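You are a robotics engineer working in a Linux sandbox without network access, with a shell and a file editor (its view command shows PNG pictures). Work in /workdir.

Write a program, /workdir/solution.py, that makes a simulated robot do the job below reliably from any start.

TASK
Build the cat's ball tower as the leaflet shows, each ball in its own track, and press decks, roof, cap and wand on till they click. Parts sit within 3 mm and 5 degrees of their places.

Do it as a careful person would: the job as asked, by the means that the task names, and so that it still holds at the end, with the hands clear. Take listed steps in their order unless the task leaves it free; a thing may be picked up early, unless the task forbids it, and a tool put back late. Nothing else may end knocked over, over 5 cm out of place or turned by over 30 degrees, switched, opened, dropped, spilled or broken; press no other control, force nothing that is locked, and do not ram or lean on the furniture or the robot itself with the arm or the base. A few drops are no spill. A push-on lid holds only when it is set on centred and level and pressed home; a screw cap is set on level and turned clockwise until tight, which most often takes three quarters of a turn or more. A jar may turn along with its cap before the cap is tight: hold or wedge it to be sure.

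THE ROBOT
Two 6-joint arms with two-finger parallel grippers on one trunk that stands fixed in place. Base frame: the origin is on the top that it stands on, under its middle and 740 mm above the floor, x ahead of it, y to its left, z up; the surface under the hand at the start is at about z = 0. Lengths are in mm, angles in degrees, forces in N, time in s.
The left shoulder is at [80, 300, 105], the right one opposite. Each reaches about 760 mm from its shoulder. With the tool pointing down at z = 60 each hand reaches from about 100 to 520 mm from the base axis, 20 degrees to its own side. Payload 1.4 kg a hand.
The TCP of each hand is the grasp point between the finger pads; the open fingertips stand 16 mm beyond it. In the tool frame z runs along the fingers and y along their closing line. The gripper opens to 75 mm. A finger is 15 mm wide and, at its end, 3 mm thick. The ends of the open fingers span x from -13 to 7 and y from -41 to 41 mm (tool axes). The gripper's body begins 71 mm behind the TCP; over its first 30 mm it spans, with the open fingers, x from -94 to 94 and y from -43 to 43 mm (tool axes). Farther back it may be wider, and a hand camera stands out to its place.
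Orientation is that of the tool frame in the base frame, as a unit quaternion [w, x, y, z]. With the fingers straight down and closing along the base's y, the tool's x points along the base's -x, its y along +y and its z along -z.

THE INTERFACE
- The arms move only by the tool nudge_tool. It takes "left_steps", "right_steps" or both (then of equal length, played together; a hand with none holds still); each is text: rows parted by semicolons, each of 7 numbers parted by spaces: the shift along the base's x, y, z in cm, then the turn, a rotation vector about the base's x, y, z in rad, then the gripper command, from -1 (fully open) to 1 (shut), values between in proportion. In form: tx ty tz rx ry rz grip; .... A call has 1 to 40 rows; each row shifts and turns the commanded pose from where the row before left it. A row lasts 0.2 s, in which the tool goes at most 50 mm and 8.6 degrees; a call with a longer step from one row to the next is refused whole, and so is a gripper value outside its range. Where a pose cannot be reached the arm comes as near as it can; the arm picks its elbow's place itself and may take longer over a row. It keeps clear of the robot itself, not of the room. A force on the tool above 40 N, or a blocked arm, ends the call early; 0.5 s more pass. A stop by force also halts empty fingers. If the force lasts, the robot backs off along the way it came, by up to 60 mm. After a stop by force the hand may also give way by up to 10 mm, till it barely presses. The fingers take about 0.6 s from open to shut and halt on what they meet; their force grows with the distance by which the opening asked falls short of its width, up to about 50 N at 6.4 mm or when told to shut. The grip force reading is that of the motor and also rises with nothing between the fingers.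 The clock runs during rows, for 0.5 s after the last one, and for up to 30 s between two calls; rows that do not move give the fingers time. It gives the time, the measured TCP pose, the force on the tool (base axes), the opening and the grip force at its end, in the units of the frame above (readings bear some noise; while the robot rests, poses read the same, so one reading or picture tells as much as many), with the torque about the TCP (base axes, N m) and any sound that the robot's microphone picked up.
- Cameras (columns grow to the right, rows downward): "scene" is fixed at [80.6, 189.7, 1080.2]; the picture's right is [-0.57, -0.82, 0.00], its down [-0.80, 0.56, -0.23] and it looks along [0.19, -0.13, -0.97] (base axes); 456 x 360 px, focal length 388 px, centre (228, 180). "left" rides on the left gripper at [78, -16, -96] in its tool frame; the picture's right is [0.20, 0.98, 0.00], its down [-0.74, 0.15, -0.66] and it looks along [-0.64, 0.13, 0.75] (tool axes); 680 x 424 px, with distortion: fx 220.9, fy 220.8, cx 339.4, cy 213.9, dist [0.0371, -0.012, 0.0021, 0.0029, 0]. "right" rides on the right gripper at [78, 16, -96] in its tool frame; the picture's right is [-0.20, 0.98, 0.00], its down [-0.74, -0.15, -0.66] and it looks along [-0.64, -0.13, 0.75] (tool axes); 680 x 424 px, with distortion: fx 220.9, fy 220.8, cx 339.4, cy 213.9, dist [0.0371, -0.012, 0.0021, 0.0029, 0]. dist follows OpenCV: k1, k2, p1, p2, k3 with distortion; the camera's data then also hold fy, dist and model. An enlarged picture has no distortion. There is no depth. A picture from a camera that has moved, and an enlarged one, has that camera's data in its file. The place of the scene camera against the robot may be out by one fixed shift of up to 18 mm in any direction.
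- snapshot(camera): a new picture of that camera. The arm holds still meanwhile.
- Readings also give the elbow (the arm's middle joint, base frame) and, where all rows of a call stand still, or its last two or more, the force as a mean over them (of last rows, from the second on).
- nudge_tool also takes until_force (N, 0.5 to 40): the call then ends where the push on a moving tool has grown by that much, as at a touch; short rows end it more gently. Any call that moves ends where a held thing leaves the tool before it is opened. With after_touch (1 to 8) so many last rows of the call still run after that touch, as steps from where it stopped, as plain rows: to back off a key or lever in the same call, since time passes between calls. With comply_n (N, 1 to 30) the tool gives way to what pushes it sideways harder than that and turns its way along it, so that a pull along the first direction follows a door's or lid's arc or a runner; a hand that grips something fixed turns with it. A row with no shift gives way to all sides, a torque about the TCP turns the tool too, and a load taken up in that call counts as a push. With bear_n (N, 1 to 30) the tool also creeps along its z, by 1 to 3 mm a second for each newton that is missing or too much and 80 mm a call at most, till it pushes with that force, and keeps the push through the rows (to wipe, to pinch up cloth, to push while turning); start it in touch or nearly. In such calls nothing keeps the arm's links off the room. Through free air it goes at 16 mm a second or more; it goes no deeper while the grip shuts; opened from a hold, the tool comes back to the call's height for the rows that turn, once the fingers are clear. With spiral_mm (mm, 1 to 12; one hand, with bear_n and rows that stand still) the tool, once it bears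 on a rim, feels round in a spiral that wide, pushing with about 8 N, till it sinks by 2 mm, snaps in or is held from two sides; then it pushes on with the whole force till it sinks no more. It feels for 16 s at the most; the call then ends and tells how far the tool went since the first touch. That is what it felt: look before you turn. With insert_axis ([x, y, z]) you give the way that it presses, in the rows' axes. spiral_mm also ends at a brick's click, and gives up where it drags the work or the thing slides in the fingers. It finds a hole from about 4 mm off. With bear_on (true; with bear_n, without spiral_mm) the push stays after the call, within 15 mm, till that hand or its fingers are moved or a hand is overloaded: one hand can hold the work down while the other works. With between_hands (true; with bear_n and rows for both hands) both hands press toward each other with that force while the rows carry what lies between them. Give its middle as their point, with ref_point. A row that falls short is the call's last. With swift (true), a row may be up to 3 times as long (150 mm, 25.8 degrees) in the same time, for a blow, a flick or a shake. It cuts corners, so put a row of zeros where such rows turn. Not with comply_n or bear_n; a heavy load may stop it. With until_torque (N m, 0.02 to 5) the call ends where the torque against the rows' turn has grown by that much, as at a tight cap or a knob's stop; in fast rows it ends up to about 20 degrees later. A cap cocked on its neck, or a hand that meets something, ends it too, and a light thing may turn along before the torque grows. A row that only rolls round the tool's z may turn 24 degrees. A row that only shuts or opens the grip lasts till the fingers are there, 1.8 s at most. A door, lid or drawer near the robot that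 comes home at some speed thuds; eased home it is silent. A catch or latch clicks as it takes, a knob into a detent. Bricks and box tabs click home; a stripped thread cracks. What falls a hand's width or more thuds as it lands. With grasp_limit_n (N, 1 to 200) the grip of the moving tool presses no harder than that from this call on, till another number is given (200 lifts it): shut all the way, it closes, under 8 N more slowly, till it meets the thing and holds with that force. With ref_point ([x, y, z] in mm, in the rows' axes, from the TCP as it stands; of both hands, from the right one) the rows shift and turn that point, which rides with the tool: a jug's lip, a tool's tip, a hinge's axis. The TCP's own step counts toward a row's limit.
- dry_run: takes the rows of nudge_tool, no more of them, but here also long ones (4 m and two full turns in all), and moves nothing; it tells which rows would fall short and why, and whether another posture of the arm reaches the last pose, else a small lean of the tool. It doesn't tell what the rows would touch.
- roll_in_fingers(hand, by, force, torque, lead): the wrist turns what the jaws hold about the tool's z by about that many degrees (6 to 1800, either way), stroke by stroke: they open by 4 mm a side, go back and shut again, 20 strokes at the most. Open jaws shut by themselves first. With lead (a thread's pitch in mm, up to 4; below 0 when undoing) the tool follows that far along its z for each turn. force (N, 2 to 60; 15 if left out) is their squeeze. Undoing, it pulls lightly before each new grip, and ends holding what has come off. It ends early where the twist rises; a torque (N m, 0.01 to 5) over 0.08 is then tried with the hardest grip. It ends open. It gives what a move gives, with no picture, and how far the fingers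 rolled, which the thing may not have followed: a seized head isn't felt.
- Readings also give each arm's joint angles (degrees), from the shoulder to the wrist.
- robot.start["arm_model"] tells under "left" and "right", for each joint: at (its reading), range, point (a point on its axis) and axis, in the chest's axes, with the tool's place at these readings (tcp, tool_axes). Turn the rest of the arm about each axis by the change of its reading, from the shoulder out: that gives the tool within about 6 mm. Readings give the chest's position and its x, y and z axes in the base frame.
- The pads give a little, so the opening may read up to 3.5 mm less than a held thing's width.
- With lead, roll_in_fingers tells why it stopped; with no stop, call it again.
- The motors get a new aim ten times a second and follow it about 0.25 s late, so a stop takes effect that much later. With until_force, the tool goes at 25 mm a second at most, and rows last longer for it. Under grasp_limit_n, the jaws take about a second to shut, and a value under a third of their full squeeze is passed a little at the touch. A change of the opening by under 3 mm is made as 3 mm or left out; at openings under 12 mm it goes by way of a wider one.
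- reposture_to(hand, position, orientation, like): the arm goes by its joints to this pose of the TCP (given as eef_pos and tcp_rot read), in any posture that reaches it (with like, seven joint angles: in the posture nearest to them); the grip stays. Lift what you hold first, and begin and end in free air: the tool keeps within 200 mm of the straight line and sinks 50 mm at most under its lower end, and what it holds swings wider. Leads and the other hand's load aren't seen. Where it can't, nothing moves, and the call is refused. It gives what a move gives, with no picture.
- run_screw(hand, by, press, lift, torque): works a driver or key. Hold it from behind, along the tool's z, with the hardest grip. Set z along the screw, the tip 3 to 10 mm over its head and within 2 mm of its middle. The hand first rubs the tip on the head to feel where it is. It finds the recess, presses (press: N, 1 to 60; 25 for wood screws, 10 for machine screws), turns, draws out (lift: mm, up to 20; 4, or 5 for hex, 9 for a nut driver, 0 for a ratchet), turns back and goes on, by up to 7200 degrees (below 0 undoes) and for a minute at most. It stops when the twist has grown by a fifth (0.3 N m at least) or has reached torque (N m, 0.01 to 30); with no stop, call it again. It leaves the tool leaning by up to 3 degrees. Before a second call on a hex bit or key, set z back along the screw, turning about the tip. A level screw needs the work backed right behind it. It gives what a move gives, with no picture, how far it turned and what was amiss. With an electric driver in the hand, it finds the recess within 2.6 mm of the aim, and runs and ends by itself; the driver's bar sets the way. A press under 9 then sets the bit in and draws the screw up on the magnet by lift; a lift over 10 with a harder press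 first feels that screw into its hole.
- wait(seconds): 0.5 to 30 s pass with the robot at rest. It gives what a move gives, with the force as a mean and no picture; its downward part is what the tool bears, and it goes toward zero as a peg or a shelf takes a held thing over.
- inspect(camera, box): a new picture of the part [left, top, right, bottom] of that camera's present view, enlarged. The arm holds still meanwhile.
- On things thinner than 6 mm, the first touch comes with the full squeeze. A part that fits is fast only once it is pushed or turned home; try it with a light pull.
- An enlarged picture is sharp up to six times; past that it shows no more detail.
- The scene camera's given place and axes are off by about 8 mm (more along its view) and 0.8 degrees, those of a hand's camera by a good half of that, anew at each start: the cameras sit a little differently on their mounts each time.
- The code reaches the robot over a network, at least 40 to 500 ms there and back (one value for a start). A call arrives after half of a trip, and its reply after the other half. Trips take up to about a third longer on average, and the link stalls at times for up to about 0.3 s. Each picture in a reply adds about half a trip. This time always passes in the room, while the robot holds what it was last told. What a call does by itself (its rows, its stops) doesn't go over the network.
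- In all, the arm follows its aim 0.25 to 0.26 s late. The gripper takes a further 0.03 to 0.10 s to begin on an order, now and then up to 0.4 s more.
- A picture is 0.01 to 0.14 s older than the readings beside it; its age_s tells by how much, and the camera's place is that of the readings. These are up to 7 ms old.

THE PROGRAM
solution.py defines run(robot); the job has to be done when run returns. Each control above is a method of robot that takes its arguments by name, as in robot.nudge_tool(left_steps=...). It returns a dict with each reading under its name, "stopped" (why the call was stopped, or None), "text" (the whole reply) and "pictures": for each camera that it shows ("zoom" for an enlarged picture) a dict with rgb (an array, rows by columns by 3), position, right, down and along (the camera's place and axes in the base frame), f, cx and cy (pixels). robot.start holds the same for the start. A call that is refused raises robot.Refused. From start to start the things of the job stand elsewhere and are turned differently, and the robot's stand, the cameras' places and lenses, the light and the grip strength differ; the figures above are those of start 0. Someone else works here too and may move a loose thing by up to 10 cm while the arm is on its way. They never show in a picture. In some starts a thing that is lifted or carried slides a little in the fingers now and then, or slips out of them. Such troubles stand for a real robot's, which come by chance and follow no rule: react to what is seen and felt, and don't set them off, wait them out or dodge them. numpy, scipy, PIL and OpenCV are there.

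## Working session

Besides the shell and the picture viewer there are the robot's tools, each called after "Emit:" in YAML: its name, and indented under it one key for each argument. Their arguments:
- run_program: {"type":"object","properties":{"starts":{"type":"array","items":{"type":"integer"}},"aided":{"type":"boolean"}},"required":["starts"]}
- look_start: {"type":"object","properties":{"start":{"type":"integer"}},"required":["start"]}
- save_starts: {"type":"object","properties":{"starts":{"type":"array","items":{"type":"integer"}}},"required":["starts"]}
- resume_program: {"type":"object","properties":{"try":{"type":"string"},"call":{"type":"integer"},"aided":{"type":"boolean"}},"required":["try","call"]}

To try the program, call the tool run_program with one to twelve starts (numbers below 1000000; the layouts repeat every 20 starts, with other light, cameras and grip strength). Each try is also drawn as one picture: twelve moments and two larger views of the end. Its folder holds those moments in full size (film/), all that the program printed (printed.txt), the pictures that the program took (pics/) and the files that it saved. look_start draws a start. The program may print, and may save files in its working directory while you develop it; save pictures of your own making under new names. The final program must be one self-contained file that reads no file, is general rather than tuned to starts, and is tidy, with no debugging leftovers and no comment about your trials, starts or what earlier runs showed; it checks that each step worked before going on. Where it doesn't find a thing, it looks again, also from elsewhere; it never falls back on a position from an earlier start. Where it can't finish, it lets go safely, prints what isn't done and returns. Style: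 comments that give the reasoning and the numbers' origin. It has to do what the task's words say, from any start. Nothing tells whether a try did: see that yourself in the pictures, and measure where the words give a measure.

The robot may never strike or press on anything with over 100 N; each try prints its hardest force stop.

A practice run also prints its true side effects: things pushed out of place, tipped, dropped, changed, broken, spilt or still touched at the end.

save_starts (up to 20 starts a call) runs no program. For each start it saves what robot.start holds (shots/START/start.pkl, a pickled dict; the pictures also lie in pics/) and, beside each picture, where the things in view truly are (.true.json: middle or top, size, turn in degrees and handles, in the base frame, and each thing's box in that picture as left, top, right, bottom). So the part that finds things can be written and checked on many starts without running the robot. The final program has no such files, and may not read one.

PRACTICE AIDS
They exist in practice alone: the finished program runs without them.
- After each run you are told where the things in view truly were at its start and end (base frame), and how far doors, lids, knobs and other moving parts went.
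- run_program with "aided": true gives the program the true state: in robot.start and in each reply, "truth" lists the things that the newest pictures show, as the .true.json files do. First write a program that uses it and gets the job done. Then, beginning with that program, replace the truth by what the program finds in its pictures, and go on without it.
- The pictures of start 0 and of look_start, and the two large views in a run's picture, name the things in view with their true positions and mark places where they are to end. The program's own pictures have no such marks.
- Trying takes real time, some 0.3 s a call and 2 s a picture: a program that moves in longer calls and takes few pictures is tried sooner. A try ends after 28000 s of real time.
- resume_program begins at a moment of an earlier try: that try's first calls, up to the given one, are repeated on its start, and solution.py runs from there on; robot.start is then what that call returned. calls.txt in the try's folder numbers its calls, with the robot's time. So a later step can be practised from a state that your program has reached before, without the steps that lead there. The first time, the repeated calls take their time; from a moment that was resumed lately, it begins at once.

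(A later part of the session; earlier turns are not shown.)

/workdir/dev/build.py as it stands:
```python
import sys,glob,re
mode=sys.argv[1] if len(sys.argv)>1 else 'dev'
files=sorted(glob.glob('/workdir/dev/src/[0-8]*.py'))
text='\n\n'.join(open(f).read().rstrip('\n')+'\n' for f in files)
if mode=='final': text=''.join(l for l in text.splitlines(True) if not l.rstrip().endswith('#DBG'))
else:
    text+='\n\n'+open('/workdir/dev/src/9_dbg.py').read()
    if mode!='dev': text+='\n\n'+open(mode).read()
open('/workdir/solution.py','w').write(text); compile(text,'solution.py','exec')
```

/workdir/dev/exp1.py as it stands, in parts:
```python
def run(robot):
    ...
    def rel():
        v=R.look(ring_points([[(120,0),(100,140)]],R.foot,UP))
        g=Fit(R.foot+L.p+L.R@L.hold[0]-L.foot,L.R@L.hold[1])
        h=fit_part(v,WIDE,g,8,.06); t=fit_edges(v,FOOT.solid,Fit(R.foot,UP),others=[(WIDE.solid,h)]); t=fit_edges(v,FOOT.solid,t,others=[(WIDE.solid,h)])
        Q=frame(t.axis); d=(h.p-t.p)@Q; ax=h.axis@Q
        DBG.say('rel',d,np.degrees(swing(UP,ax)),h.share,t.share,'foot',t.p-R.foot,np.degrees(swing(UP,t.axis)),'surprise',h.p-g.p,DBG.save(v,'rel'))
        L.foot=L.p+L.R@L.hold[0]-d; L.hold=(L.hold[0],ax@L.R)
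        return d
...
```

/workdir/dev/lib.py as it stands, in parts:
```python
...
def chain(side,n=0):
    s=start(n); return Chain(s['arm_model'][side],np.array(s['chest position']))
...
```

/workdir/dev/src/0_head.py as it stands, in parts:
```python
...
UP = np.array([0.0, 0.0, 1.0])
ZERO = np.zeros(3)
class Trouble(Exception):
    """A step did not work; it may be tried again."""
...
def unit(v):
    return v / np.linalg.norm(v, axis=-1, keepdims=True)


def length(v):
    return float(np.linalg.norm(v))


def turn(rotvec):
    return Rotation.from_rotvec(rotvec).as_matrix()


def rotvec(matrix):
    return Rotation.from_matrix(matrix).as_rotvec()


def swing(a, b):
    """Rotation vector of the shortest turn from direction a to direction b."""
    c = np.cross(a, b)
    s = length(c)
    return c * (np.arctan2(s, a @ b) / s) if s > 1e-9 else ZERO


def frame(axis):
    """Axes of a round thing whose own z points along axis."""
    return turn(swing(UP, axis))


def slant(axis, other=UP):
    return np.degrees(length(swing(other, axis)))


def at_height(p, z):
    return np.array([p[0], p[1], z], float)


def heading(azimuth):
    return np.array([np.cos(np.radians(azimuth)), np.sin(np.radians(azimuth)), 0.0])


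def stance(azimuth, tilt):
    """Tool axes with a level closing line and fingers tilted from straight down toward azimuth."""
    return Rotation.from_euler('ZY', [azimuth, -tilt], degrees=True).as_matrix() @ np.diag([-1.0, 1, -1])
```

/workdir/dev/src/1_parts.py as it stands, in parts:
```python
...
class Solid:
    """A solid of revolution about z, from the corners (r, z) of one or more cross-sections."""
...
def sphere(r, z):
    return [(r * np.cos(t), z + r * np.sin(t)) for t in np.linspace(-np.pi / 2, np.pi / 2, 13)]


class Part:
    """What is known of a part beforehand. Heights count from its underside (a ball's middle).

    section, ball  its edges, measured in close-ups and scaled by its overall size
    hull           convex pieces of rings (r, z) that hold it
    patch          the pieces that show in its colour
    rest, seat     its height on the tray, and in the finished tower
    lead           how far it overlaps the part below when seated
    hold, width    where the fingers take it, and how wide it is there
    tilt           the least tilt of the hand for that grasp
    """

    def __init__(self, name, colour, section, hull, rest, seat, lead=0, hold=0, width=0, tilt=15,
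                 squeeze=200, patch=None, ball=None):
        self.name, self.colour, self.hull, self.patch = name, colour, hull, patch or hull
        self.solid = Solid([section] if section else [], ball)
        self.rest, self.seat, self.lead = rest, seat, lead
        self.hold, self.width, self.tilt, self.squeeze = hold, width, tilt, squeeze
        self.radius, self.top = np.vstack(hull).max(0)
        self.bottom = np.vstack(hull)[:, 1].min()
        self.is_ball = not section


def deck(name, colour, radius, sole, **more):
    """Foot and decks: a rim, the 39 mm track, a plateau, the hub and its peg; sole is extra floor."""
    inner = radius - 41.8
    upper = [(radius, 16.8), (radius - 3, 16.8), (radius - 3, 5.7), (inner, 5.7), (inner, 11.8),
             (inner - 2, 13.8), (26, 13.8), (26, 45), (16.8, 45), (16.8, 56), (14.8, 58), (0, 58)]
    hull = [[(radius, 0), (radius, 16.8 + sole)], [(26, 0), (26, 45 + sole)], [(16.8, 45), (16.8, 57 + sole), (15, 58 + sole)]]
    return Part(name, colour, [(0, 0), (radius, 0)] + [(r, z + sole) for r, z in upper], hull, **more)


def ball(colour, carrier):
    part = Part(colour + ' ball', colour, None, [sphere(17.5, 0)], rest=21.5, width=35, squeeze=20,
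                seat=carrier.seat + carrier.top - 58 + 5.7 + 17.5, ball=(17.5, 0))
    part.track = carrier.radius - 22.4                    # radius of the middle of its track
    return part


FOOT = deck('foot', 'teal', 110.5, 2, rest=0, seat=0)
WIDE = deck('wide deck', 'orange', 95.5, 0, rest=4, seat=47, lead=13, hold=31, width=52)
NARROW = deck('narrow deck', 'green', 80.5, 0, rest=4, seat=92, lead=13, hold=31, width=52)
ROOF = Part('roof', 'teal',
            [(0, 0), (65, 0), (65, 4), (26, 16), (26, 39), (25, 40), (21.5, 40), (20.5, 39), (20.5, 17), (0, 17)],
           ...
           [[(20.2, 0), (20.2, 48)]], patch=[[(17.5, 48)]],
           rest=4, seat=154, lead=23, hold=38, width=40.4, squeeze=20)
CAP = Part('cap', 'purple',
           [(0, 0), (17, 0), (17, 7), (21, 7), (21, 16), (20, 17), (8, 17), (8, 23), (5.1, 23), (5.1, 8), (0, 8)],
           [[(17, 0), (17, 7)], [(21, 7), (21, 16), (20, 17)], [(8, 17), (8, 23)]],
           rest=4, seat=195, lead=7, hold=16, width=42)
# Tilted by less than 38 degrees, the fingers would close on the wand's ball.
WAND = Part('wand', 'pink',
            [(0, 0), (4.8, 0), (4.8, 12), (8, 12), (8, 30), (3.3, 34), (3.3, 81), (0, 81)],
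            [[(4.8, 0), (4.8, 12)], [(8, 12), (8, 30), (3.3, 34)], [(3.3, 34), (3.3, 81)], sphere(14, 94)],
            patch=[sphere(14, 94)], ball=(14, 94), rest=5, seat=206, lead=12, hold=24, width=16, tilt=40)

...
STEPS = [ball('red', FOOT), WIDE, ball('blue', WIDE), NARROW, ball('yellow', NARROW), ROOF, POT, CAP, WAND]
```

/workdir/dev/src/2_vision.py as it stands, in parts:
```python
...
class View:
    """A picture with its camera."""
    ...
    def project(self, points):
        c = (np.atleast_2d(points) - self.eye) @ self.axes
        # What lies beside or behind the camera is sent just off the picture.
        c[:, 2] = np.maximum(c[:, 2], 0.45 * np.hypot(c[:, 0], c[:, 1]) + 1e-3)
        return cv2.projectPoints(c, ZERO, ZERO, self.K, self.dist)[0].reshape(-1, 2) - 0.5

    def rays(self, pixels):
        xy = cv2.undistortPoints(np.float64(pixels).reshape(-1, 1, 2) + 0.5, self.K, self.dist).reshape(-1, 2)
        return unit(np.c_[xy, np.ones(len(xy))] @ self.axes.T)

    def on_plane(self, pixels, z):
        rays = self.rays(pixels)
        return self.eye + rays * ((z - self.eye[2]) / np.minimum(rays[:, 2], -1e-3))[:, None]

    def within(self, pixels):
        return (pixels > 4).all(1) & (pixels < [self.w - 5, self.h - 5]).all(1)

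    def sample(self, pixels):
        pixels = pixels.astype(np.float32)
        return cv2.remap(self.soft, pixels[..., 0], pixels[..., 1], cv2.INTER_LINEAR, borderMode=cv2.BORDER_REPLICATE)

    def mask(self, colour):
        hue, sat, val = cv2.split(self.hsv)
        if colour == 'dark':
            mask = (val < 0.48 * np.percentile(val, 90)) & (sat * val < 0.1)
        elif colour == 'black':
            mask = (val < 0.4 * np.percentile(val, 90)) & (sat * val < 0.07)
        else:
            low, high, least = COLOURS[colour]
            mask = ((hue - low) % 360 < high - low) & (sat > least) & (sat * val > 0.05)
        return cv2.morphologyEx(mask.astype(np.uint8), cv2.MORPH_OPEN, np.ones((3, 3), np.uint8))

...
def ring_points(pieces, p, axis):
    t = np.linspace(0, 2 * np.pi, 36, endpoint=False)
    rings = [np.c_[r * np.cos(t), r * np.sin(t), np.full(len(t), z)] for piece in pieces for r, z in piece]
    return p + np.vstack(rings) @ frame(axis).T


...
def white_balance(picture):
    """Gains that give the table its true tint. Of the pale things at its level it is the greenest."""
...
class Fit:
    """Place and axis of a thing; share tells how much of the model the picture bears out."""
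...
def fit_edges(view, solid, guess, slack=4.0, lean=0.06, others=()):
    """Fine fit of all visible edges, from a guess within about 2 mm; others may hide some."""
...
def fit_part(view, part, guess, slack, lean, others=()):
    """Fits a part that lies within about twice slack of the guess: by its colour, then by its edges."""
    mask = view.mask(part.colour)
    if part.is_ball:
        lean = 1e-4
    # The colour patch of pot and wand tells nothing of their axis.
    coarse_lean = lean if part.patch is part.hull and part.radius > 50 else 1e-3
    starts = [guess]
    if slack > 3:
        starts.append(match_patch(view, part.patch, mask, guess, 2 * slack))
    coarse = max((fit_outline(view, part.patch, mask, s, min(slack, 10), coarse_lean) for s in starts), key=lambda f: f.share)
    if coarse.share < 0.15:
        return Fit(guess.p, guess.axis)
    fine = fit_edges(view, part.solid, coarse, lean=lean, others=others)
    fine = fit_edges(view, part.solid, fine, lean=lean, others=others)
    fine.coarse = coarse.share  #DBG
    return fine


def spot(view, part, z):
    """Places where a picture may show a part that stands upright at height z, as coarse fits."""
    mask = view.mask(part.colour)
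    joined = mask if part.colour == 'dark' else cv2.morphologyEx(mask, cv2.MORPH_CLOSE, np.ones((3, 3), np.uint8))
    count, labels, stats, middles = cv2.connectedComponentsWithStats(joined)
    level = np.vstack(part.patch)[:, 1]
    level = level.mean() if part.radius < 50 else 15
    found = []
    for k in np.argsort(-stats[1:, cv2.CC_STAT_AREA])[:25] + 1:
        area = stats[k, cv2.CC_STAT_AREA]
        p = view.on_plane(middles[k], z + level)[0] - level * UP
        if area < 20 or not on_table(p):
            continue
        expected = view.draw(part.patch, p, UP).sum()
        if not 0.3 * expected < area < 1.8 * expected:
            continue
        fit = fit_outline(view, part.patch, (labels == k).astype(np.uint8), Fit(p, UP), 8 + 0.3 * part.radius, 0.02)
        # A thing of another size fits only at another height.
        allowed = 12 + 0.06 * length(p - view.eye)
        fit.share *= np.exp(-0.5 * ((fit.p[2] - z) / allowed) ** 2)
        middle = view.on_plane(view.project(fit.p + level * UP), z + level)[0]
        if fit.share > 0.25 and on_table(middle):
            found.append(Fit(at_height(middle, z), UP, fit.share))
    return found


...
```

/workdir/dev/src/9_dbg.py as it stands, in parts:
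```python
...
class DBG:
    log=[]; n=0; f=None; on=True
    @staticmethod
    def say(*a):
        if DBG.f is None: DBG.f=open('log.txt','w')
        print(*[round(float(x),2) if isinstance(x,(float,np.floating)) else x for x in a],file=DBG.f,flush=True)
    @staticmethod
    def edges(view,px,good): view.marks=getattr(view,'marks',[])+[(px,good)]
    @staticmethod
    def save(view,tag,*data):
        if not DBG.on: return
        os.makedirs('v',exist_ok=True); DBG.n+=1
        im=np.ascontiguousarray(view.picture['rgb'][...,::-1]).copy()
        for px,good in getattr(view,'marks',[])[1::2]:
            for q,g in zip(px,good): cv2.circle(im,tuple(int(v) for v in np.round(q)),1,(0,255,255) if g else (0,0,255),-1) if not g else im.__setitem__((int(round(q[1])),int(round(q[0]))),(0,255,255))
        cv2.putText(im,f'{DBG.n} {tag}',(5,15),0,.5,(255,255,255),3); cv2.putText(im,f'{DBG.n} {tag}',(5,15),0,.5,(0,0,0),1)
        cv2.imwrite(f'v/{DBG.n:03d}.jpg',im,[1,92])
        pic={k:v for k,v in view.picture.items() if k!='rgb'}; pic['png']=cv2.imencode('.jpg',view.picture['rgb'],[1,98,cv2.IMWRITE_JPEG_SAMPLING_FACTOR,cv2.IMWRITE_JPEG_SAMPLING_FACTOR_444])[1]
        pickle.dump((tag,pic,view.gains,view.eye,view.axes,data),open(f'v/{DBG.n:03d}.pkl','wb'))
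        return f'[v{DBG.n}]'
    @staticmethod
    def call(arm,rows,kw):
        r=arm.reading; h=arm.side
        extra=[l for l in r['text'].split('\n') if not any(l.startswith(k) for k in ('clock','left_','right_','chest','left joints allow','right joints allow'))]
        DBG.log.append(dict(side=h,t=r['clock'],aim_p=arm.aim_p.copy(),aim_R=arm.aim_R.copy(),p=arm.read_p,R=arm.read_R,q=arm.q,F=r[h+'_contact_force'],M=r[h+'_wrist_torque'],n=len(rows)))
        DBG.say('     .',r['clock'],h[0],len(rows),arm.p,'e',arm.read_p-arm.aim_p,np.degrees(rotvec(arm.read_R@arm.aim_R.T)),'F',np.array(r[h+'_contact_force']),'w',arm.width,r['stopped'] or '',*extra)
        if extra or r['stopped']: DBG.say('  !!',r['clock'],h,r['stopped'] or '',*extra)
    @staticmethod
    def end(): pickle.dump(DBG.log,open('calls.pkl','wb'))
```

View /workdir/pics/a.png

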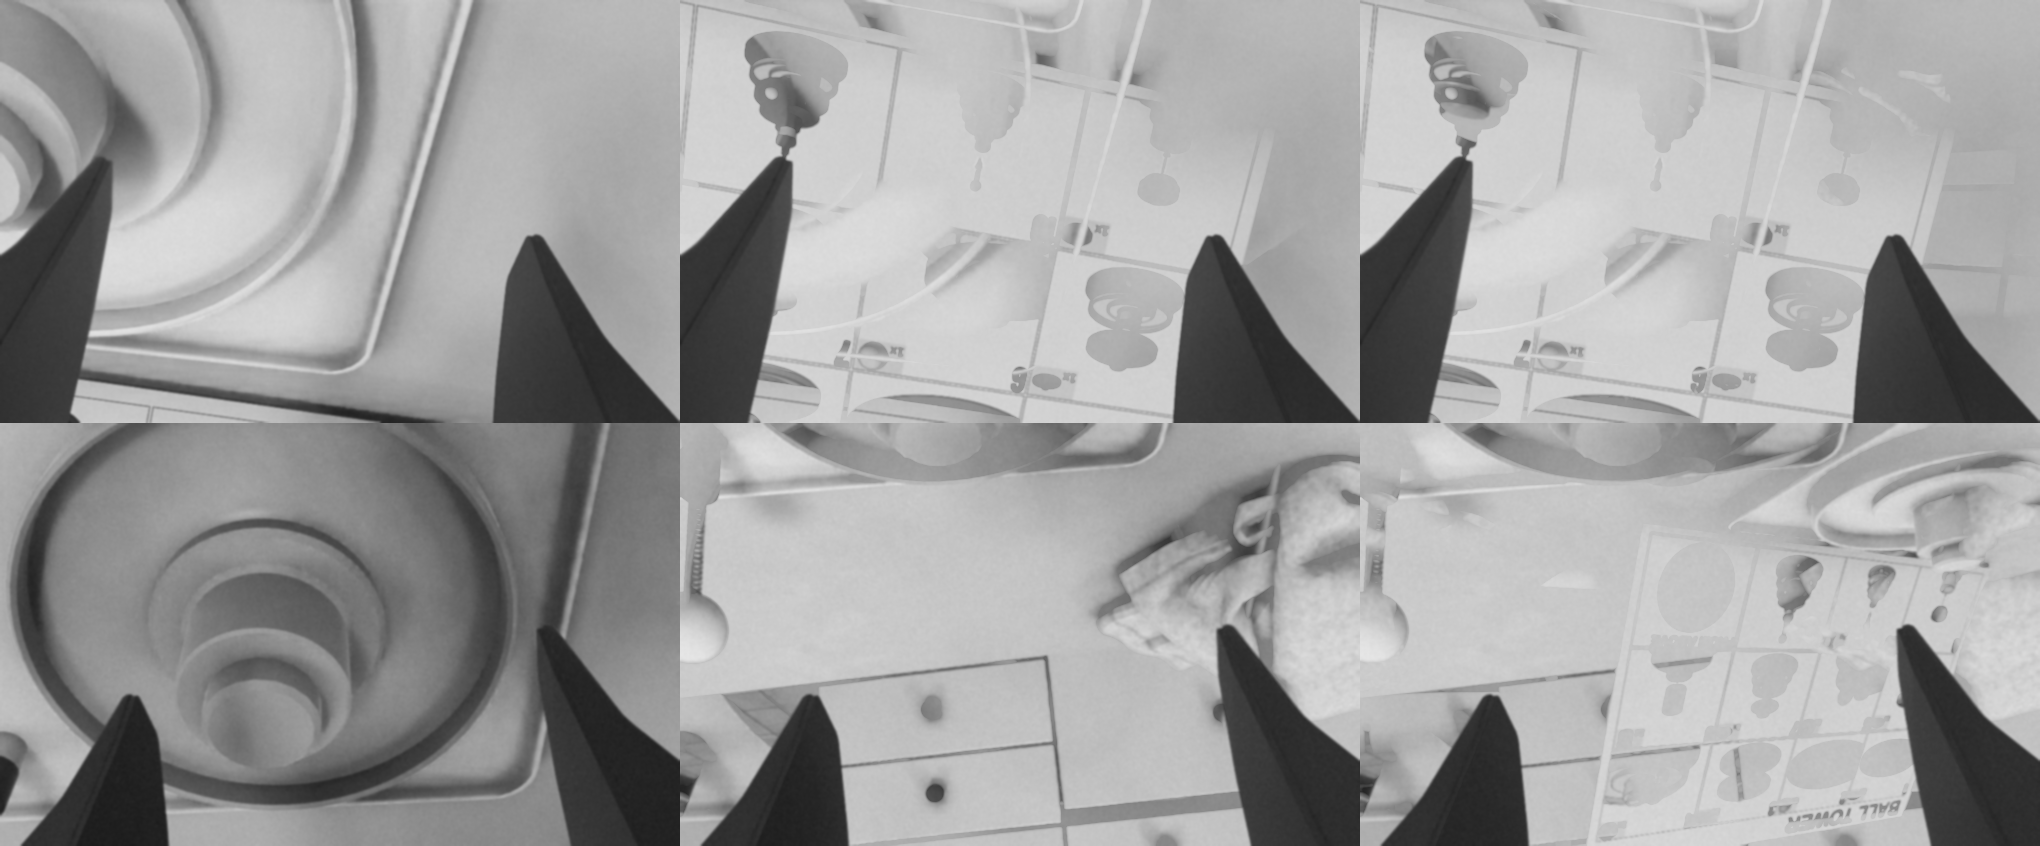

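View /workdir/pics/b.png

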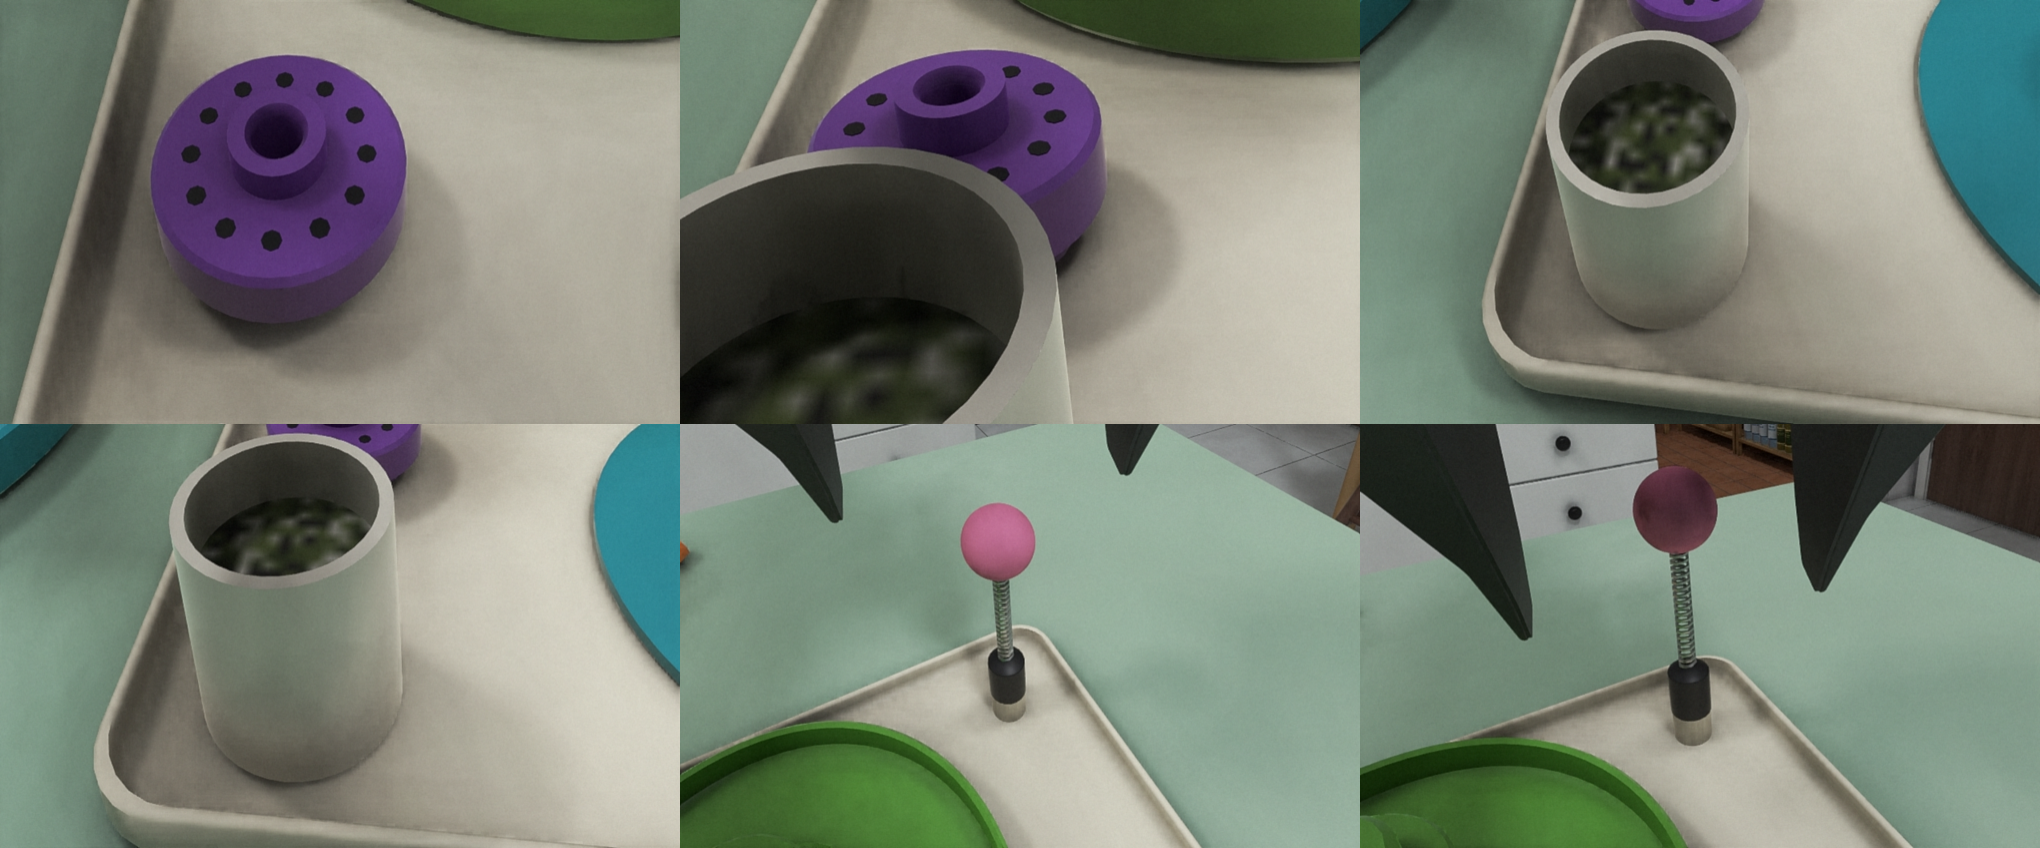

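```bash
cd /workdir && cp dev/src/3_arm.py dev/old_3_arm.py && cat > dev/src/3_arm.py <<'EOF'
# ---------------------------------------------------------------- the arms

class Chain:
    """One arm's kinematics, from the model that the robot gives. Joint angles are in rad."""
    JOINTS = [0, 1, 3, 4, 5, 6]                           # the third of the seven readings is no joint

    def __init__(self, model, chest):
        self.home = np.radians(model['at'])[self.JOINTS]
        self.limits = np.radians(np.array(model['range']) + [0.5, -0.5])[self.JOINTS]
        self.limits[2, 0] = np.radians(22)                # at 14 degrees the elbow is stretched out
        self.points = np.array(model['point'])[self.JOINTS] + chest
        self.axes = unit(np.array(model['axis'])[self.JOINTS])
        self.tcp = np.array(model['tcp']) + chest
        self.tool = turn(rotvec(np.array(model['tool_axes']).T))

    def pose(self, q):
        """TCP, tool axes and Jacobian."""
        R, t, axes, points = np.eye(3), ZERO, [], []
        for point, axis, step in zip(self.points, self.axes, turn(self.axes * (q - self.home)[:, None])):
            axes.append(R @ axis)
            points.append(R @ point + t)
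            R, t = R @ step, t + R @ (point - step @ point)
        p = R @ self.tcp + t
        return p, R @ self.tool, np.vstack([np.cross(axes, p - np.array(points)).T, np.transpose(axes)])

    def solve(self, p, R, q=None):
        """Joint angles for a pose, found from q or with the elbow up; None if there are none."""
        if q is None:
            q = self.home.copy()
            q[0] = np.arctan2(*(p - self.points[0])[1::-1])
        scale = np.array([1, 1, 1, 200, 200, 200])        # 1 rad counts as 200 mm, the hand's length
        for _ in range(30):
            here, axes, J = self.pose(q)
            miss = scale * np.r_[p - here, rotvec(R @ axes.T)]
            if length(miss) < 0.02:
                return q
            J = scale[:, None] * J
            step = np.linalg.solve(J.T @ J + 30 * np.eye(6), J.T @ miss)
            q = q + step * min(1, 0.4 / length(step))
        return None

    def room(self, q):
        """Degrees to the nearest end of a joint's range."""
        return -np.inf if q is None else np.degrees(min((q - self.limits[:, 0]).min(), (self.limits[:, 1] - q).min()))


# Measured with small steps to and fro: how far each joint's aim has to lead before it breaks loose.
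# Once it slides, it trails by 0.6 of that.
BAND = np.radians([0.55, 1.4, 1.3, 1.3, 0.8, 0.8])
TRAIL = 0.6
# With these directions of all joints at once the hand comes down from 18 mm above, almost plumb.
DOWNWARD = BAND * [1, 1, 1, -1, 1, -1]
RUN_UP = [-2, -2, -1.3, -0.6, 0, 0.4, TRAIL, TRAIL, 0]
STIFFNESS = 1000 * np.array([80, 80, 80, 10, 10, 10.0])   # N mm per rad, from force against deflection
# A fingertip's corner as the hand's camera sees it with the gripper open (tool frame).
FINGERTIP = np.array([1.5, 41.0, 15.0])


def hand_points(opening):
    """Points on the edges of fingers, body and camera (tool frame), and on the fingertips' way."""
    points = [(x, y, 15) for x in (-6, 6) for y in np.linspace(-opening / 2, opening / 2, 9)]
    for s in np.linspace(0, 1, 7):
        half = (1 - s) * (opening / 2 + 3.5) + s * 43
        points += [(x, y, 15 - 86 * s) for x in (7, -6 - 88 * s) for y in (-half, half)]
    return np.array(points + [(x, y, z) for x in (64, 92) for y in (-30, 0, 30) for z in (-110, -82)])


class Arm:
    """One arm with its camera.

    The robot takes steps from its last aim, which friction and weight (sag) part from the pose
    read. The pose read differs again from the true one. That error stems mostly from the joints
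    beyond the shoulder, so it is kept in the tool frame (lean, shift) and renewed whenever a level
    thing of known height is seen. p and R are the pose with this error taken out.
    """

    def __init__(self, robot, side):
        self.robot, self.side = robot, side
        self.chain = Chain(robot.start['arm_model'][side], np.array(robot.start['chest position']))
        self.base = at_height(self.chain.points[0], 0)
        self.lean, self.shift, self.sag = np.eye(3), ZERO, np.zeros(6)
        self.mount, self.mount_known, self.backdrop = ZERO, False, 0.0
        self.grip, self.clicked = -1.0, False
        self.load, self.hold = None, None                 # the part in the fingers, and its Fit in the tool frame
        self.take(robot.start)
        self.resync()
        picture = robot.start['pictures'][side]
        self.gains = white_balance(picture)
        self.lens = View(picture)
        self.camera_at = (self.lens.eye - self.read_p) @ self.read_R
        self.camera_axes = self.read_R.T @ self.lens.axes

    # -- readings

    def take(self, reading):
        self.reading = reading  #DBG
        w, x, y, z = reading[self.side + '_tcp_rot']
        self.read_R = Rotation.from_quat([x, y, z, w]).as_matrix()
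        self.read_p = np.array(reading[self.side + '_eef_pos'], float)
        q = np.radians(reading[self.side + '_joint angles'])[Chain.JOINTS]
        exact = self.chain.solve(self.read_p, self.read_R, q)
        self.q = q if exact is None else exact
        self.width = reading[self.side + '_grip_width']
        self.force = np.array(reading[self.side + '_contact_force'], float)

    def resync(self):
        """At the start and after a call that was cut short, the robot's aim is the pose read."""
        self.aim, self.aim_p, self.aim_R = self.q, self.read_p, self.read_R

    @property
    def p(self):
        return self.read_p + self.read_R @ self.shift

    @property
    def R(self):
        return self.read_R @ self.lean

    @property
    def carried(self):
        return Fit(self.p + self.R @ self.hold.p, self.R @ self.hold.axis)

    @carried.setter
    def carried(self, fit):
        self.hold = Fit((fit.p - self.p) @ self.R, fit.axis @ self.R)

    def has_load(self):
        """The pads give by up to 3.5 mm."""
        return self.load is not None and -6 < self.width - self.load.width < 4

    # -- poses

    def bearing(self, p):
        return np.degrees(np.arctan2(*(p - self.base)[1::-1]))

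    def distance(self, p):
        return length((p - self.base)[:2])

    def pose(self, q):
        p, R, _ = self.chain.pose(q)
        return p + R @ self.shift, R @ self.lean

    def solve(self, p, R):
        R = R @ self.lean.T
        return self.chain.solve(p - R @ self.shift, R)

    def reaches(self, p, R, margin=5):
        return self.chain.room(self.solve(p, R)) > margin

    def joints(self, p, R, give=0):
        """Joint angles for a pose; the hand may tilt outward by up to give degrees more to get there."""
        for extra in np.radians(np.arange(0, give + 1, 3)):
            q = self.solve(p, turn(extra * heading(self.bearing(p) - 90)) @ R)
            if self.chain.room(q) > (2 if give else 0):
                return q
        raise Trouble(f'the {self.side} arm does not reach that far')

    # -- moving

    def run(self, aims, **options):
        """Sends one row for each set of joint angles."""
        for start in range(0, len(aims), 40):
            rows = []
            for aim in aims[start:start + 40]:
                self.aim = np.clip(aim, *self.chain.limits.T)
                p, R, _ = self.chain.pose(self.aim)
                rows.append(' '.join(f'{v:.5f}' for v in (*(p - self.aim_p) / 10, *rotvec(R @ self.aim_R.T), self.grip)))
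                self.aim_p, self.aim_R = p, R
            reply = self.robot.nudge_tool(**{self.side + '_steps': ';'.join(rows)}, **options)
            self.take(reply)
            DBG.call(self, rows, options)  #DBG
            self.clicked |= 'click' in reply['text']
            if reply['stopped'] or 'out of reach' in reply['text']:
                self.resync()
                raise Trouble(f"the {self.side} arm stopped short ({reply['stopped'] or 'out of reach'})")

    def ramp(self, start, end, step=30.0):
        """Joint angles from start to end, easing in and out; step is the longest row (mm)."""
        (p0, R0), (p1, R1) = self.pose(start), self.pose(end)
        turning = max(length(rotvec(R1 @ R0.T)), abs(end - start).max())
        count = int(np.ceil(1.5 * max(length(p1 - p0) / step, turning / 0.1, 0.01)))
        t = np.arange(1, count + 1) / count
        return [start + s * (end - start) for s in t * t * (3 - 2 * t)]

    def route(self, start, end, step=30.0):
        """Like ramp, but the TCP's distance from the base and its height change evenly."""
        first, last = (np.array([self.distance(p), self.bearing(p), p[2]]) for p, _, _ in map(self.chain.pose, (start, end)))
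        path = []
        for q in self.ramp(start, end, step):
            r, azimuth, z = first + length(q - start) / (length(end - start) + 1e-9) * (last - first)
            exact = self.chain.solve(self.base + r * heading(azimuth) + z * UP, self.chain.pose(q)[1], q)
            path.append(q if exact is None else exact)
        return path

    def glide(self, stations, step=30.0):
        """Goes through the stations (joint angles), each joint's aim leading by what it trails."""
        aims, here = [], self.q
        for q in stations:
            lead = TRAIL * np.clip(2 * (q - here), -BAND, BAND) - self.sag
            if not aims:
                aims = self.ramp(self.aim, here + lead)
            aims += [a + lead for a in self.route(here, q, step)]
            here = q
        self.run(aims + [aims[-1], here - self.sag])

    def approach(self, p, R):
        """Comes down on a pose close by. All joints slide the same way each time, so friction
        repeats to half a millimetre, and what is left of the miss can be learnt as sag."""
        aim = self.joints(p, R) - self.sag
        self.run(self.route(self.aim, aim + RUN_UP[0] * DOWNWARD, 20) + [aim + k * DOWNWARD for k in RUN_UP])
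        self.sag = np.clip(self.sag + 0.8 * (self.q - aim - self.sag), -2 * BAND, 2 * BAND)

    def dip(self, depth):
        """Lowers the hand by the shoulder alone; friction holds all other joints still."""
        lever = -self.chain.pose(self.q)[2][2, 1]
        end = self.aim + np.eye(6)[1] * (depth / lever + TRAIL * BAND[1])
        self.run(list(np.linspace(self.aim, end, 6)[1:]))

    def drift_of_dip(self):
        """Level shift of the hand for each millimetre of a dip."""
        way = self.chain.pose(self.q)[2][:3, 1]
        return at_height(way / -way[2], 0)

    def bear_down(self, rest, point, force):
        """From joint angles at rest, pushes straight down on a point. Each joint's aim leads by its
        torque over its stiffness; a plain step down would also push the tower sideways."""
        push = -force * UP
        torque = self.chain.pose(rest)[2].T @ np.r_[push, np.cross(point - self.pose(rest)[0], push)]
        end = rest - self.sag + torque / STIFFNESS
        self.run(self.ramp(self.aim, end, 12) + [end])

    def set_fingers(self, width, **options):
        self.grip = float(np.clip(1 - width / 37.5, -1, 1))
        self.run([self.aim] * 2, **options)

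    def is_free_to(self, q):
        """Asks the robot whether it can take that posture without meeting itself."""
        p, R, _ = self.chain.pose(q)
        row = ' '.join(f'{v:.4f}' for v in (*(p - self.aim_p) / 10, *rotvec(R @ self.aim_R.T), self.grip))
        return 'fall short' not in self.robot.dry_run(**{self.side + '_steps': row})['text']

    # -- looking

    def place_camera(self, view):
        view.eye = self.p + self.R @ (self.camera_at + self.mount)
        view.axes = self.R @ self.camera_axes
        return view

    def look(self, points=None):
        """A picture from the hand's camera, enlarged to the given points."""
        if points is None:
            reply = self.robot.snapshot(camera=self.side)
        else:
            lens = self.place_camera(self.lens)
            size = np.array([lens.w, lens.h])
            pixels = np.clip(lens.project(points), 0, size)
            half = np.clip(((pixels.max(0) - pixels.min(0)) / size).max(), 1 / 5, 0.95) * size / 2
            middle = np.clip((pixels.max(0) + pixels.min(0)) / 2, half, size - half)
            reply = self.robot.inspect(camera=self.side, box=[float(v) for v in np.r_[middle - half, middle + half]])
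        DBG.truth(reply)  #DBG
        if self.side + '_eef_pos' in reply:
            self.take(reply)
        return self.place_camera(View(reply['pictures'][self.side if points is None else 'zoom'], self.gains))

    def level_by(self, fit, z, upright=True):
        """Renews shift from a thing that stands at height z, and lean if its axis was seen well."""
        righting = turn(swing(fit.axis, UP)) if upright else np.eye(3)
        place = self.p + righting @ (fit.p - self.p)
        self.lean = self.read_R.T @ righting @ self.R
        self.shift = self.shift + (z - place[2]) * UP @ self.read_R
        return Fit(at_height(place, z), UP, fit.share)

    def measure_mount(self):
        """Adds a picture of the open fingertips, which tell where the camera really sits.

        The fingers are dark in every picture and any background is light in some, so the lightest
        value of each pixel is kept. The place counts as known once two results in a row agree.
        """
        if self.mount_known or self.grip > -1:
            return
        tips = np.array([FINGERTIP, FINGERTIP * [1, -1, 1]])
        last, self.mount = self.mount, ZERO
        view = self.look(np.vstack([self.p + (tips + [x, y, 0]) @ self.R.T for x in (-25, 20) for y in (-16, 16)]))
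        self.mount = last
        self.backdrop = np.maximum(self.backdrop, view.hsv[..., 2])
        DBG.save(view, 'mount')  #DBG
        lines = []
        for tip in tips:
            u, v = view.project(self.p + self.R @ tip)[0]
            mm = view.f / ((self.p + self.R @ tip - view.eye) @ view.axes[:, 2])
            left, top = int(max(u - 14 * mm, 0)), int(max(v - 12 * mm, 0))
            patch = self.backdrop[top:int(v + 18 * mm), left:int(u + 14 * mm)]
            dark = (patch < np.percentile(patch, [5, 70]) @ [0.7, 0.3]).astype(np.uint8)
            count, labels = cv2.connectedComponents(cv2.morphologyEx(dark, cv2.MORPH_OPEN, np.ones((7, 7), np.uint8)))
            if not labels[-1].any():
                return
            # The finger comes in from the bottom of the picture; its last 2.5 mm are the tip.
            rows, cols = np.nonzero(labels == np.bincount(labels[-1], minlength=count)[1:].argmax() + 1)
            end = rows <= rows.min() + 2.5 * mm
            ray = view.rays([left + cols[end].mean(), top + rows[end].mean()])[0] @ self.R
            lines.append((np.eye(3) - np.outer(ray, ray), tip))
        eye = np.linalg.solve(sum(across for across, _ in lines), sum(across @ tip for across, tip in lines))
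        miss = max(length(across @ (eye - tip)) for across, tip in lines)
        DBG.say('mount', self.side, eye - self.camera_at, miss)  #DBG
        if miss < 0.7 and length(eye - self.camera_at) < 15:
            self.mount = eye - self.camera_at
            self.mount_known = length(self.mount - last) < 0.7
EOF
python3 - <<'EOF'
s=open('/workdir/dev/src/1_parts.py').read()
i=s.index('class Part:'); j=s.index('ROOF = Part(')
s=s[:i]+'''class Part:
    """What is known of a part beforehand. Heights count from its underside (a ball's middle).

    section, ball  its edges, measured in close-ups and scaled by its overall size
    hull           convex pieces of rings (r, z) that hold it
    patch          the pieces that show in its colour
    rest, seat     its height on the tray, and in the finished tower
    lead           how far it overlaps the part below when seated
    hold, width    where the fingers take it, and how wide it is there
    tilt           the least tilt of the hand for that grasp
    squeeze        the limit of the grip force
    """

    def __init__(self, name, colour, section, hull, rest, seat, lead=0, hold=0, width=0, tilt=15,
                 squeeze=200, patch=None, ball=None, clicks=True):
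        self.name, self.colour, self.hull, self.patch = name, colour, hull, patch or hull
        self.solid = Solid([section] if section else [], ball)
        self.rest, self.seat, self.lead, self.clicks = rest, seat, lead, clicks
        self.hold, self.width, self.tilt, self.squeeze = hold, width, tilt, squeeze
        self.radius, self.top = np.vstack(hull).max(0)
        self.bottom = np.vstack(hull)[:, 1].min()
        self.is_ball = not section
        self.is_wide = self.radius > 50


def deck(name, colour, radius, **more):
    """Foot and decks: a rim, the 39 mm track, a plateau, the hub and its peg."""
    inner = radius - 41.8
    section = [(0, 0), (radius, 0), (radius, 16.8), (radius - 3, 16.8), (radius - 3, 5.7), (inner, 5.7), (inner, 11.8),
               (inner - 2, 13.8), (26, 13.8), (26, 45), (16.8, 45), (16.8, 56), (14.8, 58), (0, 58)]
    hull = [[(radius, 0), (radius, 16.8)], [(26, 0), (26, 45)], [(16.8, 45), (16.8, 56), (14.8, 58)]]
    return Part(name, colour, section, hull, lead=13, hold=31, width=52, **more)


def ball(colour, carrier):
    part = Part(colour + ' ball', colour, None, [sphere(17.5, 0)], rest=21.5, seat=carrier.seat + 5.7 + 17.5,
                hold=2, width=35, squeeze=20, ball=(17.5, 0), clicks=False)
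    part.track = carrier.radius - 22.4                    # radius of the middle of its track
    return part


FOOT = deck('foot', 'teal', 110.5, rest=2, seat=2)        # it stands on 2 mm pads
WIDE = deck('wide deck', 'orange', 95.5, rest=4, seat=47)
NARROW = deck('narrow deck', 'green', 80.5, rest=4, seat=92)
'''+s[j:]
s=s.replace("hold=38, width=40.4, squeeze=20)","hold=38, width=40.4, squeeze=25, clicks=False)")
s=s.replace("lead=7, hold=16, width=42)","lead=7, hold=18, width=42)").replace("hold=24, width=16","hold=25, width=16")
open('/workdir/dev/src/1_parts.py','w').write(s)
s=open('/workdir/dev/src/2_vision.py').read()
s=s.replace("part.patch is part.hull and part.radius > 50","part.is_wide").replace("level = level.mean() if part.radius < 50 else 15","level = 15 if part.is_wide else level.mean()")
s=s.replace("""        elif colour == 'black':
            mask = (val < 0.4 * np.percentile(val, 90)) & (sat * val < 0.07)
""","")
s+='''

def tray_rim(view, p):
    """Points within 70 mm of p where the beige tray borders on the green table."""
    offsets = np.mgrid[-70:71:3, -70:71:3].transpose(1, 2, 0)
    points = at_height(p, 8) + np.dstack([offsets, np.zeros(offsets.shape[:2])])
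    pixels = view.project(points.reshape(-1, 3))
    rgb = view.sample(pixels.reshape(*offsets.shape)) + 1
    pale = view.within(pixels).reshape(offsets.shape[:2]) & (rgb.min(2) > 0.6 * rgb.max(2)) & (rgb[..., 1] > 45)
    redness = np.log(rgb[..., 0] / rgb[..., 1])
    square = np.ones((3, 3), np.uint8)
    table, tray = (cv2.morphologyEx((pale & kind).astype(np.uint8), cv2.MORPH_OPEN, square)
                   for kind in (redness < -0.08, redness > -0.04))
    return points[(tray & cv2.dilate(table, square, iterations=2)) > 0]
'''
open('/workdir/dev/src/2_vision.py','w').write(s)
s=open('/workdir/dev/src/9_dbg.py').read()
s=s.replace("    @staticmethod\n    def end()","""    T={}
    @staticmethod
    def truth(reply):
        if DBG.n<2: DBG.say('keys',list(reply.keys()))
        for t in reply.get('truth') or []:
            if t['name']!='track ball': DBG.T[t['name']]=t
        DBG.T['balls']=[t['centre'] for t in reply.get('truth') or [] if t['name']=='track ball']
    @staticmethod
    def true(part):
        if part.is_ball: return DBG.T.get('balls') or ''
        k={'foot':'ball tower foot','roof':'tower roof','cap':'vented cap','wand':'teaser wand'}.get(part.name,part.name); t=DBG.T.get(k)
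        return f"TRUE {t['centre'][:2]} {t['foot_top_z'][0]} tilt {t['tilt']}" if t else ''
    @staticmethod
    def end()""")
s=s.replace("        if extra or r['stopped']: DBG.say('  !!',r['clock'],h,r['stopped'] or '',*extra)\n","")
open('/workdir/dev/src/9_dbg.py','w').write(s)
EOF
cat > dev/src/4_job.py <<'EOF'
# ---------------------------------------------------------------- the job

PAD = np.array([0.0, 0.0, 8.0])       # the point of the pads (tool frame) that goes on a part's hold
TRANSIT = 35                          # room over the tower on the way in: height errors, sag and friction
HOVER = 5                             # room over the mouth while a part is lined up


def holding(point, R):
    """Pose of the hand that has its pads at the point."""
    return point - R @ PAD, R


def around(part, fit, margin):
    """Points that frame a part with a margin, to aim a picture."""
    rings = [(part.radius + margin, part.bottom - margin), (part.radius + margin, part.top + margin)]
    return ring_points([rings], fit.p, fit.axis)


class Job:
    def __init__(self, robot):
        self.robot = robot
        self.arms = [Arm(robot, 'left'), Arm(robot, 'right')]
        self.built = [FOOT]
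        self.places = {}              # where each loose part and the foot were last seen

    # -- what stands where

    @property
    def tower(self):
        """The point on the table under the tower's axis."""
        return at_height(self.places[FOOT].p, 0)

    @property
    def top(self):
        return max(part.seat + part.top for part in self.built)

    def obstacles(self, without=None):
        """Upright cylinders (x, y, radius, top) round all that is known to stand on the table."""
        found = [(*arm.base[:2], 70, 135) for arm in self.arms]
        for part, fit in self.places.items():
            if part is FOOT:
                for level in self.built:
                    spread = level.track if level.is_ball else 0
                    found += [(*fit.p[:2], *np.max(piece, 0) + [spread, level.seat]) for piece in level.hull]
            elif part is not without:
                found += [(*fit.p[:2], *np.max(piece, 0) + [0, fit.p[2]]) for piece in part.hull]
        return np.array(found)

    def clearance(self, arm, p, R, obstacles, opening=75):
        points = p + hand_points(opening) @ R.T
        if arm.load:
            points = np.vstack([points, ring_points(arm.load.hull, p + R @ arm.hold.p, R @ arm.hold.axis)])
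        beside = np.linalg.norm(points[:, None, :2] - obstacles[:, :2], axis=2) - obstacles[:, 2]
        above = points[:, 2:] - obstacles[:, 3]
        return (np.hypot(np.maximum(beside, 0), np.maximum(above, 0)) + np.minimum(np.maximum(beside, above), 0)).min()

    def travel(self, arm, p, R):
        """Up, across and down; no higher than it takes to pass all things by 25 mm."""
        end = arm.joints(p, R, give=30)
        obstacles = self.obstacles(arm.load)
        best = None
        for z in max(arm.p[2], p[2]) + np.arange(0, 150, 20):
            try:
                stations = [arm.joints(at_height(arm.p, z), arm.R, give=30), arm.joints(at_height(p, z), R, give=30)]
            except Trouble:
                break
            room = min(self.clearance(arm, *arm.pose(q), obstacles) for q in arm.route(*stations))
            if best is None or room > best[0]:
                best = room, stations
            if room > 25:
                break
        if best is None or best[0] < 5:
            raise Trouble(f'no clear way for the {arm.side} hand')
        arm.glide(best[1] + [end], 22 if arm.load else 35)

    # -- finding things

    def lookout(self, arm, azimuth):
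        """From here the camera sees the table from 150 mm before the arm's base on."""
        self.travel(arm, arm.base + 215 * heading(azimuth) + 165 * UP, stance(azimuth, 12))
        arm.measure_mount()

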